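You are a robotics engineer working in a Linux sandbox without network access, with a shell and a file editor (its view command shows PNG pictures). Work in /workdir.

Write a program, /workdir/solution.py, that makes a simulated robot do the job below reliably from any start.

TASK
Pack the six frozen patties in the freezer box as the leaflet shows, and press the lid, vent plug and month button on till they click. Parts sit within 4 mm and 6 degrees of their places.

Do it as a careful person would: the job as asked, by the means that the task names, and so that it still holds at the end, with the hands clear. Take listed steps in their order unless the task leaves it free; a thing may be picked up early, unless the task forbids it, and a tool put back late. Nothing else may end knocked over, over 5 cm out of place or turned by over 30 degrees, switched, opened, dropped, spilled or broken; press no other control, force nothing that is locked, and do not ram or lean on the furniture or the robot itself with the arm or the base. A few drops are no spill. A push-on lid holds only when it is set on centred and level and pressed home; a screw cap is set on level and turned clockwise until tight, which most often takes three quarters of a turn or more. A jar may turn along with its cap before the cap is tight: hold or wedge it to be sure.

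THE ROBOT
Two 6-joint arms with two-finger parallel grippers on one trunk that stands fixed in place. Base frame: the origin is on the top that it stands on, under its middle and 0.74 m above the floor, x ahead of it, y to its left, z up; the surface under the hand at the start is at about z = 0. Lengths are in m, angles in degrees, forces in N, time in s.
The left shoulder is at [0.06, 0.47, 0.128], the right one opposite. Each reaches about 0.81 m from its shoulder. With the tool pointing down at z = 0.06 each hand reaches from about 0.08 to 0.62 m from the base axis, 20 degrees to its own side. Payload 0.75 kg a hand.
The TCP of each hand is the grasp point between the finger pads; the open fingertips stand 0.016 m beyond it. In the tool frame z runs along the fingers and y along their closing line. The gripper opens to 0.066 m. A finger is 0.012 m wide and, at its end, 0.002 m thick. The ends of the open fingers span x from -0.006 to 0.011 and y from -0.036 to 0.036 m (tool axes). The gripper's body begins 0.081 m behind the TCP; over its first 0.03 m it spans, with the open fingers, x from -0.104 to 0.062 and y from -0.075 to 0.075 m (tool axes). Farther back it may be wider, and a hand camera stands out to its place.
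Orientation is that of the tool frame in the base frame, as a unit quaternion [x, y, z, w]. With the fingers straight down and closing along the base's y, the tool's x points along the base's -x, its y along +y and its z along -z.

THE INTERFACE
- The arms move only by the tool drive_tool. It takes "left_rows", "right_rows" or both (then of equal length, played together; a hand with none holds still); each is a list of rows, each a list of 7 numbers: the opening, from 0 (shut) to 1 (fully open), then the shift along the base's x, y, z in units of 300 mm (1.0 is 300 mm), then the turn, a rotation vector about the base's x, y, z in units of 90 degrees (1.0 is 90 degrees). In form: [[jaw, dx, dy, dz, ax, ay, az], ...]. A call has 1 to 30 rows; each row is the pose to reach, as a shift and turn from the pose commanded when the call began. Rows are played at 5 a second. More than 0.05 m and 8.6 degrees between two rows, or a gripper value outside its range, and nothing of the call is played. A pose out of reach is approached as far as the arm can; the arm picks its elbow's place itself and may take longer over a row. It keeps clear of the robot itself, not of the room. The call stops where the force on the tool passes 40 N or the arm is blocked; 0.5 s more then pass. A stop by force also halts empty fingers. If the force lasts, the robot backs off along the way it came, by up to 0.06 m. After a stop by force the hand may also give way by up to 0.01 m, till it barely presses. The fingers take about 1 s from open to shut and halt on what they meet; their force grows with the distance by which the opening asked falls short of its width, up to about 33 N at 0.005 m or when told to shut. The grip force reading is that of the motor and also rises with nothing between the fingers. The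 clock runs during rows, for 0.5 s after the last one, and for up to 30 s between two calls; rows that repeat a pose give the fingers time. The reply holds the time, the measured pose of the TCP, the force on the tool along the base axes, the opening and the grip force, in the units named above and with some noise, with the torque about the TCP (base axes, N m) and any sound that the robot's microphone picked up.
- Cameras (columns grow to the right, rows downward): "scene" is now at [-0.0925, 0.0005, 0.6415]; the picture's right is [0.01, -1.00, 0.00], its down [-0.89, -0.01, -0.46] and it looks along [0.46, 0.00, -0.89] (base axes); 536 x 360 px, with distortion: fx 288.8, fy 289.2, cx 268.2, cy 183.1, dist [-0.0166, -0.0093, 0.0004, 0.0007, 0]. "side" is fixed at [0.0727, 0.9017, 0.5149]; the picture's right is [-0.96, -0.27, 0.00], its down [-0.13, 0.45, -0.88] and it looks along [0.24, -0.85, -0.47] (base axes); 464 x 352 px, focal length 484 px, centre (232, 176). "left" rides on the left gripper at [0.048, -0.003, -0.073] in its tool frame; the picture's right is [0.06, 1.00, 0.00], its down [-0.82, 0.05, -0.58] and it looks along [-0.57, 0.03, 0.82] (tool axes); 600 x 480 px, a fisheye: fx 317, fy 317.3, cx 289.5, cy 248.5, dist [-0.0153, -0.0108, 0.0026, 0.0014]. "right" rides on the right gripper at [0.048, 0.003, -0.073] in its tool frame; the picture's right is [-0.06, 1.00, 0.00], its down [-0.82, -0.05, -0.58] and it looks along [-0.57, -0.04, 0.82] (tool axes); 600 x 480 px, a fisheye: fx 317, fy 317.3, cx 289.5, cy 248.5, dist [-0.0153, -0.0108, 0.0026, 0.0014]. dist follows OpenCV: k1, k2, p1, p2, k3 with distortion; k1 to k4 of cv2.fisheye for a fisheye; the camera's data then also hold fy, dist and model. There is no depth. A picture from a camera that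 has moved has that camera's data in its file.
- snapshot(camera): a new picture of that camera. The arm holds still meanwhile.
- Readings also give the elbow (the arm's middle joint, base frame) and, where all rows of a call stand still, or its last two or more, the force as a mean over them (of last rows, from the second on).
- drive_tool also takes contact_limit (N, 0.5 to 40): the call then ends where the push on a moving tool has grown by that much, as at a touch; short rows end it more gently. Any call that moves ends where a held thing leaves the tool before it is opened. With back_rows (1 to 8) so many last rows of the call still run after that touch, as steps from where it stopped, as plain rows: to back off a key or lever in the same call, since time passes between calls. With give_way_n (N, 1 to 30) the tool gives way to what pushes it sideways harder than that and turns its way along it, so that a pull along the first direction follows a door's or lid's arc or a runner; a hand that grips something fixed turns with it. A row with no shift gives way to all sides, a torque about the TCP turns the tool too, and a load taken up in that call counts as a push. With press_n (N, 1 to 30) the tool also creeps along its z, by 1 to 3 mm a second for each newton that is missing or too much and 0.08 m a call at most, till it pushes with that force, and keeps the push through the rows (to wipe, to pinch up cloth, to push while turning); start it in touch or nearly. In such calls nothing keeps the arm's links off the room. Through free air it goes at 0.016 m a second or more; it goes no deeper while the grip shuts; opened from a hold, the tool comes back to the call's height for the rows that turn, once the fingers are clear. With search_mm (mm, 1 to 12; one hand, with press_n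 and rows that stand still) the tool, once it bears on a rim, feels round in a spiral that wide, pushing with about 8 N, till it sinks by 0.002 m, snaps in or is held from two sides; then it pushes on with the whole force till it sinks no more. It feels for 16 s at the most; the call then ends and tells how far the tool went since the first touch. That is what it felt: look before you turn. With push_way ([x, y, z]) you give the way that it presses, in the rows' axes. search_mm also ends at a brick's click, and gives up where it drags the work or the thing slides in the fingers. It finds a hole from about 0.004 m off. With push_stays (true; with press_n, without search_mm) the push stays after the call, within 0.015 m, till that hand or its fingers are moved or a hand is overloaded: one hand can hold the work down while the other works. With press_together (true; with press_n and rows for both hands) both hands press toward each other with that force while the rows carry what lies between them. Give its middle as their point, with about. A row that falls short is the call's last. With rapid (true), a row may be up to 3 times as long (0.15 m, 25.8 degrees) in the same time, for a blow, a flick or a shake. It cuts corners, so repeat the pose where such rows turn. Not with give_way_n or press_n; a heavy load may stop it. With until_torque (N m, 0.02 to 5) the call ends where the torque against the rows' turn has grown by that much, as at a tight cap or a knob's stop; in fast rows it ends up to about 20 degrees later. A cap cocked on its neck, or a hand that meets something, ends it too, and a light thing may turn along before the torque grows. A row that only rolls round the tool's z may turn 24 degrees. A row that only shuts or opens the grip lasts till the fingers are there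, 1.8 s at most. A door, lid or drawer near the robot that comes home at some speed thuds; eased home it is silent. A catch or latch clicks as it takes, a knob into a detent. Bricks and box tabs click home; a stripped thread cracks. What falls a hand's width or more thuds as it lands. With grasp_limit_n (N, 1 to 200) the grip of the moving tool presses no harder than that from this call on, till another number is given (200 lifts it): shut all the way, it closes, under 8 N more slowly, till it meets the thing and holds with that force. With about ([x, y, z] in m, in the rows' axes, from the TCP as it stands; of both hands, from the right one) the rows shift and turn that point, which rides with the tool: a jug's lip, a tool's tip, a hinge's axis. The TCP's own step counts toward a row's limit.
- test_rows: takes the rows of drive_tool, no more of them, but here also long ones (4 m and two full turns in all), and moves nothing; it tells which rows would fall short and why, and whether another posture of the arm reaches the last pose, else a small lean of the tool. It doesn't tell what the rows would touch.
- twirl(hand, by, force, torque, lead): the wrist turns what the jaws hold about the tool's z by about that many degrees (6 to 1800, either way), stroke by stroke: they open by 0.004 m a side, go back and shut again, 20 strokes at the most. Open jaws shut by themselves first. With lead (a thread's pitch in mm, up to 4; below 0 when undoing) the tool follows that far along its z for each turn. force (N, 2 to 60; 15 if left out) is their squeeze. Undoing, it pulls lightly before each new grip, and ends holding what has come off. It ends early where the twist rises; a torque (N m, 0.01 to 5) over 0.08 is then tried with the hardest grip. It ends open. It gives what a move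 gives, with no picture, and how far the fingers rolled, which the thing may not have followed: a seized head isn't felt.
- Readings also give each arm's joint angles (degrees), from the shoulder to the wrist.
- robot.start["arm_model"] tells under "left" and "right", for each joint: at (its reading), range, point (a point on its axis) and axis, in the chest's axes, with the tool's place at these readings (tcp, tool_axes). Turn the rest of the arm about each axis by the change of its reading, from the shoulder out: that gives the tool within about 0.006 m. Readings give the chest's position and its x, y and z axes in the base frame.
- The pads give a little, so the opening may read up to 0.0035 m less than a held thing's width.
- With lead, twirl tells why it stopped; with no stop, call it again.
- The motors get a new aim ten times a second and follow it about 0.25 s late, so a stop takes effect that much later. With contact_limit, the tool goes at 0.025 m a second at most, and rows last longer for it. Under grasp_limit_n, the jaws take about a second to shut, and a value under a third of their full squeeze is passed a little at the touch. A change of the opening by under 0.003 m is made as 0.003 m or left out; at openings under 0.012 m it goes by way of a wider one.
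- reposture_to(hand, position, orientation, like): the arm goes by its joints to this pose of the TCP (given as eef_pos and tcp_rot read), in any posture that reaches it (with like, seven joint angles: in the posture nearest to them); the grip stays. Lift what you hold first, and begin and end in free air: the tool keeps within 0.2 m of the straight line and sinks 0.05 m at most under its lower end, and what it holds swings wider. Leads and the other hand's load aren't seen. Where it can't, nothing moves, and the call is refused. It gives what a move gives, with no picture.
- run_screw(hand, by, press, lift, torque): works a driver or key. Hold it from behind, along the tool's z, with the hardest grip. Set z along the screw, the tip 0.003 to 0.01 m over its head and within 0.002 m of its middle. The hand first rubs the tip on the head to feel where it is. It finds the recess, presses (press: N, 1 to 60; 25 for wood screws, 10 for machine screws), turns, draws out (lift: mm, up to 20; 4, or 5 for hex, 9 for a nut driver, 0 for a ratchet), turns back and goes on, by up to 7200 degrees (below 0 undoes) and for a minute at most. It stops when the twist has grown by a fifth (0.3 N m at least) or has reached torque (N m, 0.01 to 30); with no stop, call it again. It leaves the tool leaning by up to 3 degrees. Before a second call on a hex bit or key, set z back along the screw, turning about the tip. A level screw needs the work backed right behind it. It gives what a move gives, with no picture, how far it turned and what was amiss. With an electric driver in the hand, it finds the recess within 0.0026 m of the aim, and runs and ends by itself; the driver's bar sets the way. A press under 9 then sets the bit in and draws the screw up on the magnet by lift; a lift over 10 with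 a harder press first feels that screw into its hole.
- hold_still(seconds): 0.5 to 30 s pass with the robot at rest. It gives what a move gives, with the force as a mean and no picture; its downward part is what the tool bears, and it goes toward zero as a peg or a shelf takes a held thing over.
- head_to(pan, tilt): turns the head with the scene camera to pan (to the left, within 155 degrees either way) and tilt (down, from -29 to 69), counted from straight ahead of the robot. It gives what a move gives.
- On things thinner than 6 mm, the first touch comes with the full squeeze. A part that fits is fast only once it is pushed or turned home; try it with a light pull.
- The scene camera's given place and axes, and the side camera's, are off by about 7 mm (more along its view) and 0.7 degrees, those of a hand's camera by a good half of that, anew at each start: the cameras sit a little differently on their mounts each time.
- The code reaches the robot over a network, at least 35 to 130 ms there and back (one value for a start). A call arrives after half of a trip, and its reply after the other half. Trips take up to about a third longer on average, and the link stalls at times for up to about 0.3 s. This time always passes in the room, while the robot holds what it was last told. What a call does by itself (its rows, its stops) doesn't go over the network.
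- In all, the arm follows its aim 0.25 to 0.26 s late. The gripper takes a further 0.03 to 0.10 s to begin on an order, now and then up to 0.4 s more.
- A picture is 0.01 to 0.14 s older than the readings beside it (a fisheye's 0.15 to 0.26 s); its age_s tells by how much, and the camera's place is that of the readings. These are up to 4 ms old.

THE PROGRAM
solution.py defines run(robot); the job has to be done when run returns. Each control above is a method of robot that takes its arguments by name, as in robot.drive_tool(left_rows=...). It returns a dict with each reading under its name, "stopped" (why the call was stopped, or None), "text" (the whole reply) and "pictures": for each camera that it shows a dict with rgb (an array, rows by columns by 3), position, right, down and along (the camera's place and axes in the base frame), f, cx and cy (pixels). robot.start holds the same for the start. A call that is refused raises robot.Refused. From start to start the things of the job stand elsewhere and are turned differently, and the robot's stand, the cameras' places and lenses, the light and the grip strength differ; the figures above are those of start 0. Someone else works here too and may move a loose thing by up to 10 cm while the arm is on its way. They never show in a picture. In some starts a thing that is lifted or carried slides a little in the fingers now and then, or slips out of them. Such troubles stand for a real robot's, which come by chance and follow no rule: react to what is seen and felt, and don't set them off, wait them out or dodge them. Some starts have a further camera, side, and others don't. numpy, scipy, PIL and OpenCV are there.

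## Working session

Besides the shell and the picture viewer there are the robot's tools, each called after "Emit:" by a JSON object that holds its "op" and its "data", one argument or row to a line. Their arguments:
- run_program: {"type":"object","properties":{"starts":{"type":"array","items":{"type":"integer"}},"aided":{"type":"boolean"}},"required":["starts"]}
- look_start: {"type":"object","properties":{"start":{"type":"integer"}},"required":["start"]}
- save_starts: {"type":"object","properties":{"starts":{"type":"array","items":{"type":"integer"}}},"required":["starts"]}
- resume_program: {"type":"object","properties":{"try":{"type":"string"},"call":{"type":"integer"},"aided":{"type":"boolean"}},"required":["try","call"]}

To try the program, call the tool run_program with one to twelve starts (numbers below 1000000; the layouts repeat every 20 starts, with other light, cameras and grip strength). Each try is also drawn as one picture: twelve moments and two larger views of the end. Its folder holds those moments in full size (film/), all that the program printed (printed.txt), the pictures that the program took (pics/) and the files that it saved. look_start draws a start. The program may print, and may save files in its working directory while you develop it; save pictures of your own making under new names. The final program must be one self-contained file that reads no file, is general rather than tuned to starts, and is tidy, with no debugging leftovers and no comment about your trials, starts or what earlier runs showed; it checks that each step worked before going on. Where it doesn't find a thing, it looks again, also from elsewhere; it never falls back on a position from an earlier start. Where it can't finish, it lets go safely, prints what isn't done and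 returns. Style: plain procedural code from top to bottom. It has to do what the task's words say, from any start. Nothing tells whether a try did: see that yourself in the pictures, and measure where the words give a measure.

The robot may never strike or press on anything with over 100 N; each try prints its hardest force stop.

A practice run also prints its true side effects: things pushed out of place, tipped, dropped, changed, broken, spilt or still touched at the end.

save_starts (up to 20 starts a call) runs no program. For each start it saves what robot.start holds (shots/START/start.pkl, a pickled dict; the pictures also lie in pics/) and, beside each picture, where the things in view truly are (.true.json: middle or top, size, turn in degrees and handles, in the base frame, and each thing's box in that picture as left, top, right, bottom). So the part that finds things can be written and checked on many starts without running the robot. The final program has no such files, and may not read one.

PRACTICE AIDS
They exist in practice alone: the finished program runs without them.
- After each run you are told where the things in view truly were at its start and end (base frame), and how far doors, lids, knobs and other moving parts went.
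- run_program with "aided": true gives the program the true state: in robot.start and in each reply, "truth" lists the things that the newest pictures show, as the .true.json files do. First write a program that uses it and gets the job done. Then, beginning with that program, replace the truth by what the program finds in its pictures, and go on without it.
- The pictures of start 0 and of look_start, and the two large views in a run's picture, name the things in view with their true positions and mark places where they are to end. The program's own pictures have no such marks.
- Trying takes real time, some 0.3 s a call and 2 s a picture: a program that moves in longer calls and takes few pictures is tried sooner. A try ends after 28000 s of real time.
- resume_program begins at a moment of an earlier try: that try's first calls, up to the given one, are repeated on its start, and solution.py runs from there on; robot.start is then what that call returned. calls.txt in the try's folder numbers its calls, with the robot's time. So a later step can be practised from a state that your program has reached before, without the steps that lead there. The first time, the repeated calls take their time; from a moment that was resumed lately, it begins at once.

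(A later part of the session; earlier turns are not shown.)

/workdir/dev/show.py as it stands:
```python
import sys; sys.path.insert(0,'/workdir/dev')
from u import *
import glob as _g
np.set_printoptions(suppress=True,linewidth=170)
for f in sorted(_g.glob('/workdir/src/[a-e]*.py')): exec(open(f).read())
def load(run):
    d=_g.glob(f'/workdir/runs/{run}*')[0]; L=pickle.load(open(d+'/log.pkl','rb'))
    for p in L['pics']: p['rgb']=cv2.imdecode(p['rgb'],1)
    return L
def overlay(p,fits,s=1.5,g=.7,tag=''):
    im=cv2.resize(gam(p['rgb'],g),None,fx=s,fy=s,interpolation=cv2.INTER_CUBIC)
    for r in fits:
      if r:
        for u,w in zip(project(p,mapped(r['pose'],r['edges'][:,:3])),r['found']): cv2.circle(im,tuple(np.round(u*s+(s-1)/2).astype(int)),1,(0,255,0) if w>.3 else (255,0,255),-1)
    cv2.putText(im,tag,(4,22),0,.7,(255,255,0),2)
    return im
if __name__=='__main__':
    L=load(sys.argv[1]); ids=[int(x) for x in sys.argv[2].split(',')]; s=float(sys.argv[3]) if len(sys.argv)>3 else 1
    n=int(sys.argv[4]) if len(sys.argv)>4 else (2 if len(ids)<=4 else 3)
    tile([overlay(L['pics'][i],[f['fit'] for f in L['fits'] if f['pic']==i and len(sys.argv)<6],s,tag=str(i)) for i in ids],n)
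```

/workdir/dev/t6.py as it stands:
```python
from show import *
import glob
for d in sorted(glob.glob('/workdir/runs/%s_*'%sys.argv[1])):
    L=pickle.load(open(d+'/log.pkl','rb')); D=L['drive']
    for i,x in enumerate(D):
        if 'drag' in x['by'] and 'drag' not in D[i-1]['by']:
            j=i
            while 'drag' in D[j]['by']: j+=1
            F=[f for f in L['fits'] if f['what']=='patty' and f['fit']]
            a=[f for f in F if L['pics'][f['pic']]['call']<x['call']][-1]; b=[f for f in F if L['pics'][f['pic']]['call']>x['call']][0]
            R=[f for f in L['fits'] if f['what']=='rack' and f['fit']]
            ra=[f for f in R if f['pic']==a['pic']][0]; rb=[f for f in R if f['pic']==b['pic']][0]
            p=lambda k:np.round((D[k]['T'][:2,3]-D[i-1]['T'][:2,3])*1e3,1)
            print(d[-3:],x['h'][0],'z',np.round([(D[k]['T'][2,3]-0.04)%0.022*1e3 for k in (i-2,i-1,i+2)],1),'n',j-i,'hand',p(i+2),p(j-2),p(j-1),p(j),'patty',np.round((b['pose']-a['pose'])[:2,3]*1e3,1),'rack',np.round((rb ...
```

Emit:
{"op": "run_program", "data": {
  "starts": [111,112,115,116,109,113],
  "aided": true
}}

```text
start 111: the program ran to its end; ended at 1436 s after 832 calls; force stops 0; side effects: none; picture: runs/018_start111/film.png
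truly, at the start (base frame, m): freezer box middle [0.182, 0.131, 0.037], turned 51.0 degrees; patty rack middle [0.345, 0.452, 0.015], turned -90.0 degrees; frozen patty middle [0.282, 0.313, 0.012], turned -90.0 degrees; frozen patty middle [0.382, 0.314, 0.012], turned 40.0 degrees; patty rack middle [0.482, 0.453, 0.015], turned -90.0 degrees; frozen patty middle [0.482, 0.314, 0.012], turned -20.0 degrees; frozen patty middle [0.285, -0.125, 0.012], turned 110.0 degrees; patty rack middle [0.344, -0.264, 0.015], turned -90.0 degrees; frozen patty middle [0.385, -0.124, 0.012], turned 50.0 degrees; frozen patty middle [0.485, -0.124, 0.012], turned -180.0 degrees; freezer box lid middle [0.483, -0.256, 0.019], turned -90.0 degrees; vent plug middle [0.118, 0.325, 0.007], turned 176.0 degrees; month button middle [0.127, -0.271, 0.007], turned -13.0 degrees; red tray middle [0.385, -0.221, 0.006], turned -90.0 degrees; black tray middle [0.382, 0.41, 0.006], turned -90.0 degrees; freezer box leaflet middle [0.645, 0.096, 0.133], turned -90.0 degrees
truly, at the end (base frame, m): freezer box middle [0.207, 0.015, 0.037], turned 2.0 degrees; patty rack middle [0.208, 0.015, 0.015], turned -178.0 degrees; frozen patty middle [0.164, 0.015, 0.016], turned -20.0 degrees; frozen patty middle [0.25, 0.016, 0.016], turned 122.0 degrees; patty rack middle [0.207, 0.015, 0.037], turned -178.0 degrees; frozen patty middle [0.163, 0.013, 0.038], turned 80.0 degrees; frozen patty middle [0.251, 0.017, 0.038], turned 41.0 degrees; patty rack middle [0.207, 0.015, 0.059], turned 2.0 degrees; frozen patty middle [0.249, 0.017, 0.06], turned -49.0 degrees; frozen patty middle [0.163, 0.012, 0.06], turned 79.0 degrees; freezer box lid middle [0.207, 0.015, 0.08], turned 2.0 degrees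; vent plug middle [0.153, 0.013, 0.085], turned 157.0 degrees; month button middle [0.261, 0.017, 0.085], turned -13.0 degrees; black tray middle [0.382, 0.41, 0.006], turned -90.0 degrees; napkin middle [0.374, 0.676, 0.025], its own corners [[0.412, 0.721, 0.001], [0.251, 0.693, 0.008], [0.405, 0.606, 0.036], [0.496, 0.631, 0.002]], 21% lying open; red tray middle [0.385, -0.221, 0.006], turned -90.0 degrees
The box is packed; lid, vent plug and month button have clicked home.
END [1435.6, 832]

start 112: the program ran to its end; ended at 1444 s after 828 calls; force stops 0; side effects: none; picture: runs/018_start112/film.png
truly, at the start (base frame, m): freezer box middle [0.286, 0.05, 0.037], turned 147.0 degrees; patty rack middle [0.345, 0.408, 0.015], turned -90.0 degrees; frozen patty middle [0.282, 0.269, 0.012], turned -90.0 degrees; frozen patty middle [0.382, 0.269, 0.012], turned 40.0 degrees; patty rack middle [0.482, 0.408, 0.015], turned -90.0 degrees; frozen patty middle [0.482, 0.269, 0.012], turned -20.0 degrees; frozen patty middle [0.282, -0.169, 0.012], turned 110.0 degrees; patty rack middle [0.341, -0.308, 0.015], turned -90.0 degrees; frozen patty middle [0.382, -0.169, 0.012], turned 50.0 degrees; frozen patty middle [0.482, -0.169, 0.012], turned -180.0 degrees; freezer box lid middle [0.48, -0.301, 0.019], turned -90.0 degrees; vent plug middle [0.104, 0.276, 0.007], turned 177.0 degrees; month button middle [0.107, -0.164, 0.007], turned 34.0 degrees; red tray middle [0.382, -0.265, 0.006], turned -90.0 degrees; freezer box leaflet middle [0.643, 0.05, 0.133], turned -90.0 degrees; black tray middle [0.382, 0.365, 0.006], turned -90.0 degrees
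truly, at the end (base frame, m): freezer box middle [0.219, -0.008, 0.037], turned -179.0 degrees; patty rack middle [0.219, -0.009, 0.015], turned -179.0 degrees; frozen patty middle [0.175, -0.01, 0.016], turned 22.0 degrees; frozen patty middle [0.261, -0.008, 0.016], turned 140.0 degrees; patty rack middle [0.218, -0.009, 0.037], turned -179.0 degrees; frozen patty middle [0.176, -0.01, 0.038], turned 71.0 degrees; frozen patty middle [0.261, -0.01, 0.038], turned 34.0 degrees; patty rack middle [0.22, -0.007, 0.059], turned -179.0 degrees; frozen patty middle [0.177, -0.008, 0.06], turned -36.0 degrees; frozen patty middle [0.263, -0.005, 0.06], turned 74.0 degrees; freezer box lid middle [0.219, -0.008, 0.08], turned 1.0 degrees; vent plug middle [0.165, -0.009, 0.085], turned 161.0 degrees; month button middle [0.273, -0.007, 0.085], turned 47.0 degrees; black tray middle [0.382, 0.365, 0.006], turned -90.0 degrees; napkin middle [0.374, 0.626, 0.025], its own corners [[0.411, 0.672, 0.001], [0.25, 0.643, 0.008], [0.405, 0.556, 0.036], [0.496, 0.581, 0.002]], 21% lying open; red tray middle [0.382, -0.265, 0.006], turned -90.0 degrees
STOPPED [781.3, 433] stopped in row 6 (right hand): the held thing left the tool; the commanded pose is now the measured one
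Trouble: the rack slipped out of the fingers
The box is packed; lid, vent plug and month button have clicked home.
END [1444.5, 828]

start 115: the program ran to its end; ended at 1391 s after 794 calls; force stops 0; side effects: none; picture: runs/018_start115/film.png
truly, at the start (base frame, m): freezer box middle [0.409, 0.06, 0.037], turned -49.0 degrees; patty rack middle [0.345, 0.458, 0.015], turned -90.0 degrees; frozen patty middle [0.282, 0.319, 0.012], turned -90.0 degrees; frozen patty middle [0.382, 0.319, 0.012], turned 40.0 degrees; patty rack middle [0.482, 0.458, 0.015], turned -90.0 degrees; frozen patty middle [0.482, 0.319, 0.012], turned -20.0 degrees; frozen patty middle [0.282, -0.119, 0.012], turned 110.0 degrees; patty rack middle [0.341, -0.258, 0.015], turned -90.0 degrees; frozen patty middle [0.382, -0.119, 0.012], turned 50.0 degrees; frozen patty middle [0.482, -0.119, 0.012], turned -180.0 degrees; freezer box lid middle [0.48, -0.251, 0.019], turned -90.0 degrees; vent plug middle [0.175, 0.375, 0.007], turned 26.0 degrees; month button middle [0.161, -0.139, 0.007], turned 16.0 degrees; red tray middle [0.382, -0.215, 0.006], turned -90.0 degrees; freezer box leaflet middle [0.643, 0.1, 0.133], turned -90.0 degrees; black tray middle [0.382, 0.415, 0.006], turned -90.0 degrees
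truly, at the end (base frame, m): freezer box middle [0.204, 0.015, 0.037], turned 0.0 degrees; patty rack middle [0.205, 0.014, 0.015], turned -180.0 degrees; frozen patty middle [0.163, 0.013, 0.016], turned -79.0 degrees; frozen patty middle [0.246, 0.015, 0.016], turned 130.0 degrees; patty rack middle [0.203, 0.016, 0.037], turned -180.0 degrees; frozen patty middle [0.159, 0.016, 0.038], turned 71.0 degrees; frozen patty middle [0.247, 0.016, 0.038], turned 41.0 degrees; patty rack middle [0.204, 0.016, 0.059], turned 0.0 degrees; frozen patty middle [0.246, 0.016, 0.06], turned -19.0 degrees; frozen patty middle [0.161, 0.015, 0.06], turned 80.0 degrees; freezer box lid middle [0.204, 0.015, 0.08], turned 0.0 degrees; vent plug middle [0.15, 0.015, 0.086], turned -20.0 degrees; month button middle [0.258, 0.015, 0.085], turned 15.0 degrees; black tray middle [0.382, 0.415, 0.006], turned -90.0 degrees; napkin middle [0.374, 0.676, 0.025], its own corners [[0.412, 0.721, 0.001], [0.251, 0.693, 0.008], [0.405, 0.606, 0.036], [0.496, 0.631, 0.002]], 21% lying open; red tray middle [0.382, -0.215, 0.006], turned -90.0 degrees
Trouble: the patty is not where it was
The box is packed; lid, vent plug and month button have clicked home.
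END [1390.8, 794]

start 116: the program ran to its end; ended at 1463 s after 808 calls; force stops 0; side effects: none; picture: runs/018_start116/film.png
truly, at the start (base frame, m): freezer box middle [0.367, 0.034, 0.037], turned 134.0 degrees; patty rack middle [0.345, 0.358, 0.015], turned -90.0 degrees; frozen patty middle [0.282, 0.219, 0.012], turned -90.0 degrees; frozen patty middle [0.382, 0.219, 0.012], turned 40.0 degrees; patty rack middle [0.482, 0.358, 0.015], turned -90.0 degrees; frozen patty middle [0.482, 0.219, 0.012], turned -20.0 degrees; frozen patty middle [0.282, -0.219, 0.012], turned 110.0 degrees; patty rack middle [0.341, -0.358, 0.015], turned -90.0 degrees; frozen patty middle [0.382, -0.219, 0.012], turned 50.0 degrees; frozen patty middle [0.482, -0.219, 0.012], turned -180.0 degrees; freezer box lid middle [0.48, -0.351, 0.019], turned -90.0 degrees; vent plug middle [0.076, 0.222, 0.007], turned 9.0 degrees; month button middle [0.053, -0.249, 0.007], turned 117.0 degrees; red tray middle [0.382, -0.315, 0.006], turned -90.0 degrees; black tray middle [0.382, 0.315, 0.006], turned -90.0 degrees; freezer box leaflet middle [0.643, 0.0, 0.133], turned -90.0 degrees
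truly, at the end (base frame, m): freezer box middle [0.226, -0.008, 0.037], turned -179.0 degrees; patty rack middle [0.227, -0.007, 0.015], turned -179.0 degrees; frozen patty middle [0.185, -0.008, 0.016], turned -4.0 degrees; frozen patty middle [0.269, -0.006, 0.016], turned 126.0 degrees; patty rack middle [0.226, -0.007, 0.037], turned -179.0 degrees; frozen patty middle [0.182, -0.008, 0.038], turned 70.0 degrees; frozen patty middle [0.268, -0.006, 0.038], turned 23.0 degrees; patty rack middle [0.226, -0.006, 0.059], turned 1.0 degrees; frozen patty middle [0.269, -0.004, 0.06], turned -37.0 degrees; frozen patty middle [0.183, -0.008, 0.06], turned 94.0 degrees; freezer box lid middle [0.226, -0.008, 0.08], turned 2.0 degrees; vent plug middle [0.172, -0.009, 0.085], turned 1.0 degrees; month button middle [0.28, -0.006, 0.085], turned 123.0 degrees; napkin middle [0.374, 0.576, 0.025], its own corners [[0.411, 0.622, 0.001], [0.25, 0.593, 0.008], [0.405, 0.506, 0.036], [0.496, 0.531, 0.002]], 21% lying open; black tray middle [0.382, 0.315, 0.006], turned -90.0 degrees; red tray middle [0.382, -0.315, 0.006], turned -90.0 degrees
The box is packed; lid, vent plug and month button have clicked home.
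END [1462.8, 808]

start 109: the program ran to its end; ended at 1744 s after 963 calls; force stops 0; side effects: none; picture: runs/018_start109/film.png
truly, at the start (base frame, m): freezer box middle [0.238, 0.165, 0.037], turned -123.0 degrees; patty rack middle [0.295, 0.508, 0.015], turned -90.0 degrees; frozen patty middle [0.232, 0.369, 0.012], turned -90.0 degrees; frozen patty middle [0.332, 0.369, 0.012], turned 40.0 degrees; patty rack middle [0.432, 0.508, 0.015], turned -90.0 degrees; frozen patty middle [0.432, 0.369, 0.012], turned -20.0 degrees; frozen patty middle [0.232, -0.069, 0.012], turned 110.0 degrees; patty rack middle [0.291, -0.208, 0.015], turned -90.0 degrees; frozen patty middle [0.332, -0.069, 0.012], turned 50.0 degrees; frozen patty middle [0.432, -0.069, 0.012], turned -180.0 degrees; freezer box lid middle [0.43, -0.201, 0.019], turned -90.0 degrees; vent plug middle [0.2, 0.461, 0.011], turned 12.0 degrees; month button middle [0.09, -0.063, 0.007], turned 50.0 degrees; red tray middle [0.332, -0.165, 0.006], turned -90.0 degrees; black tray middle [0.332, 0.465, 0.006], turned -90.0 degrees; freezer box leaflet middle [0.593, 0.15, 0.133], turned -90.0 degrees
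truly, at the end (base frame, m): freezer box middle [0.196, 0.044, 0.037], turned 179.0 degrees; patty rack middle [0.197, 0.044, 0.015], turned 179.0 degrees; frozen patty middle [0.153, 0.047, 0.016], turned -23.0 degrees; frozen patty middle [0.241, 0.044, 0.016], turned 103.0 degrees; patty rack middle [0.196, 0.045, 0.037], turned 179.0 degrees; frozen patty middle [0.153, 0.046, 0.038], turned 69.0 degrees; frozen patty middle [0.24, 0.043, 0.038], turned 26.0 degrees; patty rack middle [0.197, 0.045, 0.059], turned -2.0 degrees; frozen patty middle [0.24, 0.044, 0.06], turned -53.0 degrees; frozen patty middle [0.154, 0.043, 0.06], turned 68.0 degrees; freezer box lid middle [0.196, 0.044, 0.08], turned -1.0 degrees; vent plug middle [0.142, 0.045, 0.084], turned 26.0 degrees; month button middle [0.25, 0.043, 0.085], turned 167.0 degrees; black tray middle [0.332, 0.465, 0.006], turned -90.0 degrees; napkin middle [0.324, 0.726, 0.025], its own corners [[0.361, 0.772, 0.001], [0.2, 0.743, 0.008], [0.355, 0.656, 0.036], [0.446, 0.681, 0.002]], 21% lying open; red tray middle [0.332, -0.165, 0.006], turned -90.0 degrees
STOPPED [67.0, 25] stopped in row 6 (left hand): the held thing left the tool; the commanded pose is now the measured one
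Trouble: the box slipped out of the fingers
Trouble: the rack does not go down to its seat
The box is packed; lid, vent plug and month button have clicked home.
END [1743.6, 963]

start 113: the program ran to its end; ended at 1321 s after 765 calls; force stops 0; side effects: none; picture: runs/018_start113/film.png
truly, at the start (base frame, m): freezer box middle [0.285, 0.137, 0.037], turned -13.0 degrees; patty rack middle [0.345, 0.458, 0.015], turned -90.0 degrees; frozen patty middle [0.282, 0.319, 0.012], turned -90.0 degrees; frozen patty middle [0.382, 0.319, 0.012], turned 40.0 degrees; patty rack middle [0.482, 0.458, 0.015], turned -90.0 degrees; frozen patty middle [0.482, 0.319, 0.012], turned -20.0 degrees; frozen patty middle [0.282, -0.119, 0.012], turned 110.0 degrees; patty rack middle [0.341, -0.258, 0.015], turned -90.0 degrees; frozen patty middle [0.382, -0.119, 0.012], turned 50.0 degrees; frozen patty middle [0.482, -0.119, 0.012], turned -180.0 degrees; freezer box lid middle [0.48, -0.251, 0.019], turned -90.0 degrees; vent plug middle [0.139, 0.363, 0.007], turned -157.0 degrees; month button middle [0.137, -0.257, 0.007], turned 165.0 degrees; red tray middle [0.382, -0.215, 0.006], turned -90.0 degrees; black tray middle [0.382, 0.415, 0.006], turned -90.0 degrees; freezer box leaflet middle [0.643, 0.1, 0.133], turned -90.0 degrees
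truly, at the end (base frame, m): freezer box middle [0.191, 0.011, 0.037], turned -1.0 degrees; patty rack middle [0.192, 0.01, 0.015], turned 179.0 degrees; frozen patty middle [0.145, 0.012, 0.016], turned -26.0 degrees; frozen patty middle [0.235, 0.009, 0.016], turned 107.0 degrees; patty rack middle [0.191, 0.009, 0.037], turned 179.0 degrees; frozen patty middle [0.149, 0.009, 0.038], turned 71.0 degrees; frozen patty middle [0.233, 0.009, 0.038], turned 20.0 degrees; patty rack middle [0.193, 0.012, 0.059], turned -1.0 degrees; frozen patty middle [0.234, 0.011, 0.06], turned -44.0 degrees; frozen patty middle [0.15, 0.012, 0.06], turned 86.0 degrees; freezer box lid middle [0.191, 0.011, 0.08], turned -1.0 degrees; vent plug middle [0.137, 0.012, 0.085], turned 164.0 degrees; month button middle [0.245, 0.009, 0.085], turned 166.0 degrees; black tray middle [0.382, 0.415, 0.006], turned -90.0 degrees; napkin middle [0.374, 0.676, 0.025], its own corners [[0.412, 0.721, 0.001], [0.251, 0.693, 0.008], [0.405, 0.606, 0.036], [0.496, 0.631, 0.002]], 21% lying open; red tray middle [0.382, -0.215, 0.006], turned -90.0 degrees
The box is packed; lid, vent plug and month button have clicked home.
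END [1321.0, 765]
```

```bash
cd /workdir; grep -B26 -A3 "Trouble: the rack does not" runs/018_start109/detail.txt | cut -c1-150; echo; grep -A32 "deliver .*plug" runs/018_start115/detail.txt | cut -c1-150 | grep -v "held plug" | head -26
```

```text
   > check_seat off patty [ 0.7 -1.3 -0.4] 
  [59] box 0.99 n220 at [209.2  44.7  73.1] -2.7 moved [ 0.5 -0.7 -0.  -0. ] true [0.196, 0.043] z0.0 y179.0 t0
===== deliver [828.2, 444] ('rack', [0.283, -0.215])
  [60] rack 0.79 n235 at [ 303.  -208.4    3.1] -91.2 moved [20.5  6.6  1.1 -1.2] true [0.291, -0.208] z0.004 y-90.0 t0
  [61] rack 0.82 n178 at [ 303.6 -207.7    3.7] -90.9 moved [0.6 0.7 0.6 0.4] true [0.291, -0.208] z0.004 y-90.0 t0
   > lower z 0.0297 miss [0.2 0.7 0.  0.1 0.  0. ] F [0.9 0.9 3.4] -0.0
   > grasp rack right yaw -1 wrist -49 lean 0 room 0.127 opening 0.0073 
  [62] held rack 0.73 n126 at [-8.7  0.4 24.4] change [-0.7  0.4 -0.3  0.  -0.1 -0.1]
  [63] held rack 0.71 n125 at [-9.1  0.4 24.5] change [-0.5  0.   0.1  0.   0.2  0. ]
  [63] box 0.99 n101 at [209.9  44.6  72.9] -2.3 moved [ 0.7 -0.  -0.2  0.4] true [0.196, 0.043] z0.0 y179.0 t0
  [64] held rack 0.70 n125 at [-9.2  0.4 24.5] change [-0.1 -0.   0.   0.  -0.1  0.1]
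  [64] box 0.97 n96 at [209.8  44.6  72.9] -2.3 moved [-0.1 -0.   0.  -0. ] true [0.196, 0.043] z0.0 y179.0 t0
  [65] held rack 0.73 n125 at [-9.2  0.4 24.5] change [ 0. -0. -0. -0.  0. -0.]
   > lower z 0.0915 miss [-0.4  0.6 -4.2  0.1  0.2  0. ] F [-0.8 -3.2  1.6] 0.0042
  [66] held rack 0.67 n125 at [-9.1  0.4 24.5] change [ 0.1  0.  -0.  -0.   0.  -0.1]
  [66] box 1.00 n101 at [209.8  44.6  72.9] -2.3 moved [-0.  0.  0.  0.] true [0.196, 0.043] z0.0 y179.0 t0
  [67] held rack 0.71 n125 at [-9.2  0.4 24.5] change [-0.1 -0.   0.   0.  -0.   0.1]
  [67] box 0.99 n97 at [209.7  44.6  72.9] -2.3 moved [-0. -0.  0. -0.] true [0.196, 0.043] z0.0 y179.0 t0
  [68] held rack 0.76 n125 at [-9.2  0.4 24.5] change [-0. -0.  0. -0.  0. -0.]
   > lower z 0.0915 miss [ 0.3  0.3 -9.8 -0.   0.2 -0.1] F [-0.9 -1.9  0.8] 0.0098
  [69] held rack 0.70 n125 at [-9.1  0.5 24.5] change [ 0.1  0.  -0.   0.   0.   0. ]
  [69] box 0.99 n101 at [209.7  44.6  72.9] -2.3 moved [-0. -0.  0. -0.] true [0.196, 0.043] z0.0 y179.0 t0
  [70] held rack 0.73 n125 at [-9.2  0.4 24.5] change [-0.1 -0.   0.   0.  -0.   0.1]
  [70] box 0.99 n97 at [209.7  44.6  72.9] -2.3 moved [-0. -0.  0. -0.] true [0.196, 0.043] z0.0 y179.0 t0
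  [71] held rack 0.74 n125 at [-9.2  0.4 24.5] change [-0. -0.  0. -0. -0. -0.]
   > lower z 0.0915 miss [-0.9  0.9 -6.4  0.   0.3  0.1] F [-2.6 -8.2 -1.1] 0.0064
Trouble: the rack does not go down to its seat
   > lower z 0.0284 miss [-0.6 -0.4 -1.4 -0.  -0.1  0. ] F [-0.9 -0.8  5.6] 0.0014
   > release opening 0.0192 
===== survey [972.0, 529] 

===== deliver [1178.2, 668] ('plug', [0.173, 0.377])
  [92] plug 0.71 n137 at [178.8 373.9   1.5] 0.0 moved [ 6.3 -3.6 -0.5  0. ] true [0.175, 0.375] z0.0 y26.0 t0
  [93] plug 0.82 n137 at [179.3 374.2   1. ] 0.0 moved [ 0.5  0.3 -0.5  0. ] true [0.175, 0.375] z0.0 y26.0 t0
   > lower z 0.0215 miss [-0.1  0.3 -0.3  0.1  0.2 -0.2] F [-0.3 -1.3  4.9] 0.0003
   > grasp plug left yaw -40 wrist -1 lean -0 room 0.039 opening 0.0232 
  [95] lid 1.00 n133 at [209.7  16.9  77.3] 0.5 moved [ 0.9  0.3 -0.3 -0.1] true [0.204, 0.016] z0.065 y0.0 t0
  [96] lid 1.00 n132 at [209.9  16.7  77.4] 0.6 moved [ 0.2 -0.2  0.1  0. ] true [0.204, 0.016] z0.065 y0.0 t0
   > lower z 0.0994 miss [-0.3  1.1 -2.   0.4 -0.1  0.2] F [-0.1  0.1  8.3] 0.002
   > lower z 0.0968 miss [ 0.   1.5 -2.6  0.6  0.1 -0.1] F [-0.5 -4.7 11.1] 0.0026
   > release opening 0.0350 
  [98] lid 1.00 n167 at [209.9  16.5  77.1] 0.5 moved [-0.  -0.2 -0.3 -0.1] true [0.204, 0.016] z0.065 y0.0 t0
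  [98] plug 0.57 n137 at [155.8  12.3  77.7] 0.5 moved [ 0.3 -3.7  0.6 -0. ] true [0.15, 0.014] z0.077 y-19.0 t17
   > check_seat off plug [ 0.3 -3.7  0.6] 
   > lower z 0.1106 miss [-0.2 -0.1 -2.2  0.3  0.1 -0.1] F [ 0.4 -5.5 12.3] 0.0022
SOUND [1256.5, 715] heard: snap
   > press 11 14 13 13 5 
  [99] lid 1.00 n168 at [210.   15.9  77. ] 0.7 moved [ 0.1 -0.5 -0.   0.2] true [0.204, 0.015] z0.065 y0.0 t0
  [99] plug 0.60 n137 at [156.9  14.7  77.8] 0.7 moved [ 1.4 -0.5  0.8 -0. ] true [0.15, 0.015] z0.077 y-20.0 t6
   > check_seat off plug [ 1.4 -0.5  0.8] 
  [100] lid 0.98 n162 at [204.9  15.2  77.4] 0.7 moved [-5.  -0.8  0.4  0.1] true [0.204, 0.015] z0.065 y0.0 t0
===== deliver [1279.8, 725] ('button', [0.16, -0.14])
  [101] button 0.73 n135 at [ 162.9 -138.3    1.1] 0.0 moved [ 2.9  1.7 -0.9  0. ] true [0.161, -0.139] z0.0 y16.0 t0
  [102] button 0.87 n135 at [ 162.7 -138.9    1.3] 0.0 moved [-0.1 -0.6  0.2  0. ] true [0.161, -0.139] z0.0 y16.0 t0
   > lower z 0.0218 miss [ 0.2  0.3 -0.4 -0.2 -0.1  0.1] F [ 0.4 -0.1  4.7] 0.0004
   > grasp button right yaw 90 wrist 17 lean 0 room 0.056 opening 0.0346 
  [103] held button 0.85 n110 at [ 2.1  0.  19.3] change [-0.7  0.   0.1 -0.  -0.7  0. ]
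```

```bash
cd /workdir && python3 dev/t6.py 018 | cut -c1-150; grep -h "] plug\|] button" runs/01[78]_*/detail.txt | grep " z0.07" | awk '{print $2, $(NF-2), $NF}' | sort | uniq -c
```

```text
109 l z [6.3 3.1 1.3] n 12 hand [ 0.2 -0. ] [ 4.5 -2.2] [ 4.9 -2.2] [ 8.3 -3.7] patty [ 5.5 -1. ] rack [ 2.  -0.4]
109 l z [5.5 3.3 1.5] n 10 hand [ 0.1 -0.1] [4.6 0.4] [4.9 0.2] [ 8.7 -0.7] patty [ 5.2 -0. ] rack [ 1.  -0.3]
109 l z [4.8 1.4 1.3] n 10 hand [-0.1  0.1] [-3.8  2.2] [-3.8  2.3] [-7.4  0.2] patty [-5.5  2.5] rack [-1.4  0.8]
109 r z [10.2  8.8  3.4] n 11 hand [-0.  -1.6] [3.5 0.2] [3.5 0.2] [4.5 0.9] patty [-0.2 -0.2] rack [-0.3 -0.3]
109 r z [6.9 6.4 1.4] n 12 hand [-0.8 -0.6] [4.4 0.1] [4.7 0.2] [ 8.5 -0.3] patty [6.2 0.3] rack [1.5 0.2]
109 r z [10.4  7.5  3.2] n 15 hand [0.8 0.3] [ 4.4 -0.1] [ 4.8 -0.6] [ 8.4 -0.3] patty [ 6.5 -3. ] rack [ 1. -1.]
111 l z [7.  3.8 1.5] n 11 hand [-0.7  0.9] [ 5.8 -2.5] [ 6.  -2.6] [ 8.4 -3.2] patty [ 7.7 -3.2] rack [-0.2 -0.1]
111 l z [6.2 2.7 1.5] n 14 hand [ 0.1 -0.2] [-3.5  3.7] [-3.7  3.7] [-6.2  1.2] patty [-4.3  4.4] rack [-1.1  0.6]
111 l z [6.3 3.1 1.8] n 14 hand [0.1 0.2] [ 2.8 -1.6] [ 3.1 -1.8] [ 4.7 -2.3] patty [ 2.3 -2.2] rack [-0.1 -0.4]
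111 l z [5.7 3.5 1.3] n 14 hand [0.1 1. ] [-4.8  1.2] [-5.5  1.6] [-7.6 -0.7] patty [-6.5  1.3] rack [-1.4  0.4]
111 r z [7.5 3.7 1.7] n 9 hand [-0.2 -0.4] [3.7 1.2] [3.7 1.1] [4.5 2.2] patty [0.1 0.2] rack [0.  0.2]
111 r z [5.8 4.3 1.6] n 14 hand [-0.3 -0.6] [3.3 2. ] [3.6 1.9] [7.  1.8] patty [4.3 2. ] rack [2.  0.2]
112 l z [6.5 2.6 2.3] n 11 hand [ 0.1 -0. ] [6.7 1. ] [6.9 1. ] [10.9 -0.1] patty [7.9 1.1] rack [ 0.5 -0. ]
112 l z [9.9 4.3 2.3] n 14 hand [0.  0.6] [-3.2 -1.1] [-3.4 -1.2] [-5.4 -4.9] patty [-3.9 -0.6] rack [-0.4  0. ]
112 l z [6.2 2.7 1.9] n 12 hand [-0.   0.1] [ 2.3 -1.6] [ 2.5 -1.8] [ 5.2 -2.3] patty [ 2.7 -0.6] rack [ 1.1 -0.5]
112 l z [7.1 4.1 1.8] n 13 hand [-0.5 -0.1] [-3.2 -1.8] [-3.5 -1.8] [-6.  -4.8] patty [-3.7 -1.7] rack [-1.7 -0.2]
112 r z [7.2 3.4 1.5] n 17 hand [-0.3 -0.7] [-3.5 -1.3] [-3.6 -1.1] [-6.6 -0.2] patty [-3.8 -0.7] rack [-1.3  0.5]
112 r z [7.5 2.2 1.3] n 11 hand [-0.5 -0.7] [-1.2 -2.5] [-1.1 -2.9] [-0. -2.] patty [-0.5 -2.9] rack [-0.2 -0.9]
113 l z [9.9 4.1 2.2] n 13 hand [-0.5  0.7] [ 2.9 -1.5] [ 3.  -1.5] [ 5.2 -0.1] patty [ 3.4 -0.2] rack [ 0.2 -0.3]
113 l z [6.2 2.6 1.4] n 9 hand [-0.2  0.7] [-3.9 -2.8] [-4.2 -3.5] [-6.4 -4.7] patty [-4.4 -4.4] rack [-0.1 -1. ]
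113 r z [5.7 3.8 1.4] n 12 hand [-0.1 -0.7] [-0.6 -2.7] [-0.6 -2.8] [ 1.9 -2.3] patty [-0.4 -2.5] rack [ 0.2 -0.3]
113 r z [6.5 3.4 1. ] n 14 hand [-0.1  0.3] [ 3.1 -1. ] [ 3.4 -0.7] [6.1 0.5] patty [ 3.9 -0.9] rack [ 1.8 -0.3]
115 l z [6.7 4.  1.2] n 15 hand [-0.5  1.4] [ 3.9 -2.7] [ 4.3 -2.5] [ 7.5 -2.1] patty [ 5.6 -2.8] rack [-0.1 -0.2]
115 l z [6.9 4.  1.6] n 8 hand [ 0.8 -0.1] [ 1.9 -3. ] [ 2.1 -3.1] [ 3.  -3.1] patty [ 0.9 -2.6] rack [ 0.  -0.4]
115 l z [5.9 1.8 1.3] n 14 hand [-0. -0.] [-5.5  1. ] [-5.8  1. ] [-7.4  0.6] patty [-6.5  0.5] rack [-1.8  0.3]
115 r z [8.4 7.7 1.5] n 9 hand [-0.4 -0.5] [3.1 1.3] [3.2 1.4] [4.9 3.5] patty [1.7 1. ] rack [ 0.5 -0.1]
116 l z [4.9 2.2 1.6] n 11 hand [-0.3 -0.7] [ 5.2 -2.4] [ 5.3 -2.5] [ 9.1 -1. ] patty [ 7.1 -0.7] rack [ 0.3 -0.1]
116 l z [5.3 2.6 1.2] n 12 hand [0.  0.9] [-6.8  1.2] [-6.9  1. ] [-10.9   0.2] patty [-9.2  1.4] rack [-1.8 -0.2]
116 l z [6.2 3.8 1.4] n 12 hand [-0.1  0.1] [ 2.8 -1.8] [ 3.1 -2.2] [ 7.4 -2.5] patty [ 4.3 -1.5] rack [ 1.6 -0.4]
116 r z [7.2 6.3 2.1] n 10 hand [-0.8 -0.8] [3.4 1.4] [3.6 1.4] [6.9 0.4] patty [4.5 2.1] rack [0.3 0.1]
116 r z [4.9 1.7 1.2] n 13 hand [0.  0.1] [-0.3  4.5] [-0.4  4.8] [-1.5  5.7] patty [-0.1  4.8] rack [0.1 1.9]
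     10 button z0.077 t0
     10 button z0.079 t0
      2 plug z0.077 t0
      2 plug z0.077 t1
      1 plug z0.077 t14
      1 plug z0.077 t17
      3 plug z0.077 t2
      1 plug z0.077 t4
      1 plug z0.077 t6
      1 plug z0.078 t0
      1 plug z0.078 t14
      1 plug z0.078 t15
      1 plug z0.079 t6
```

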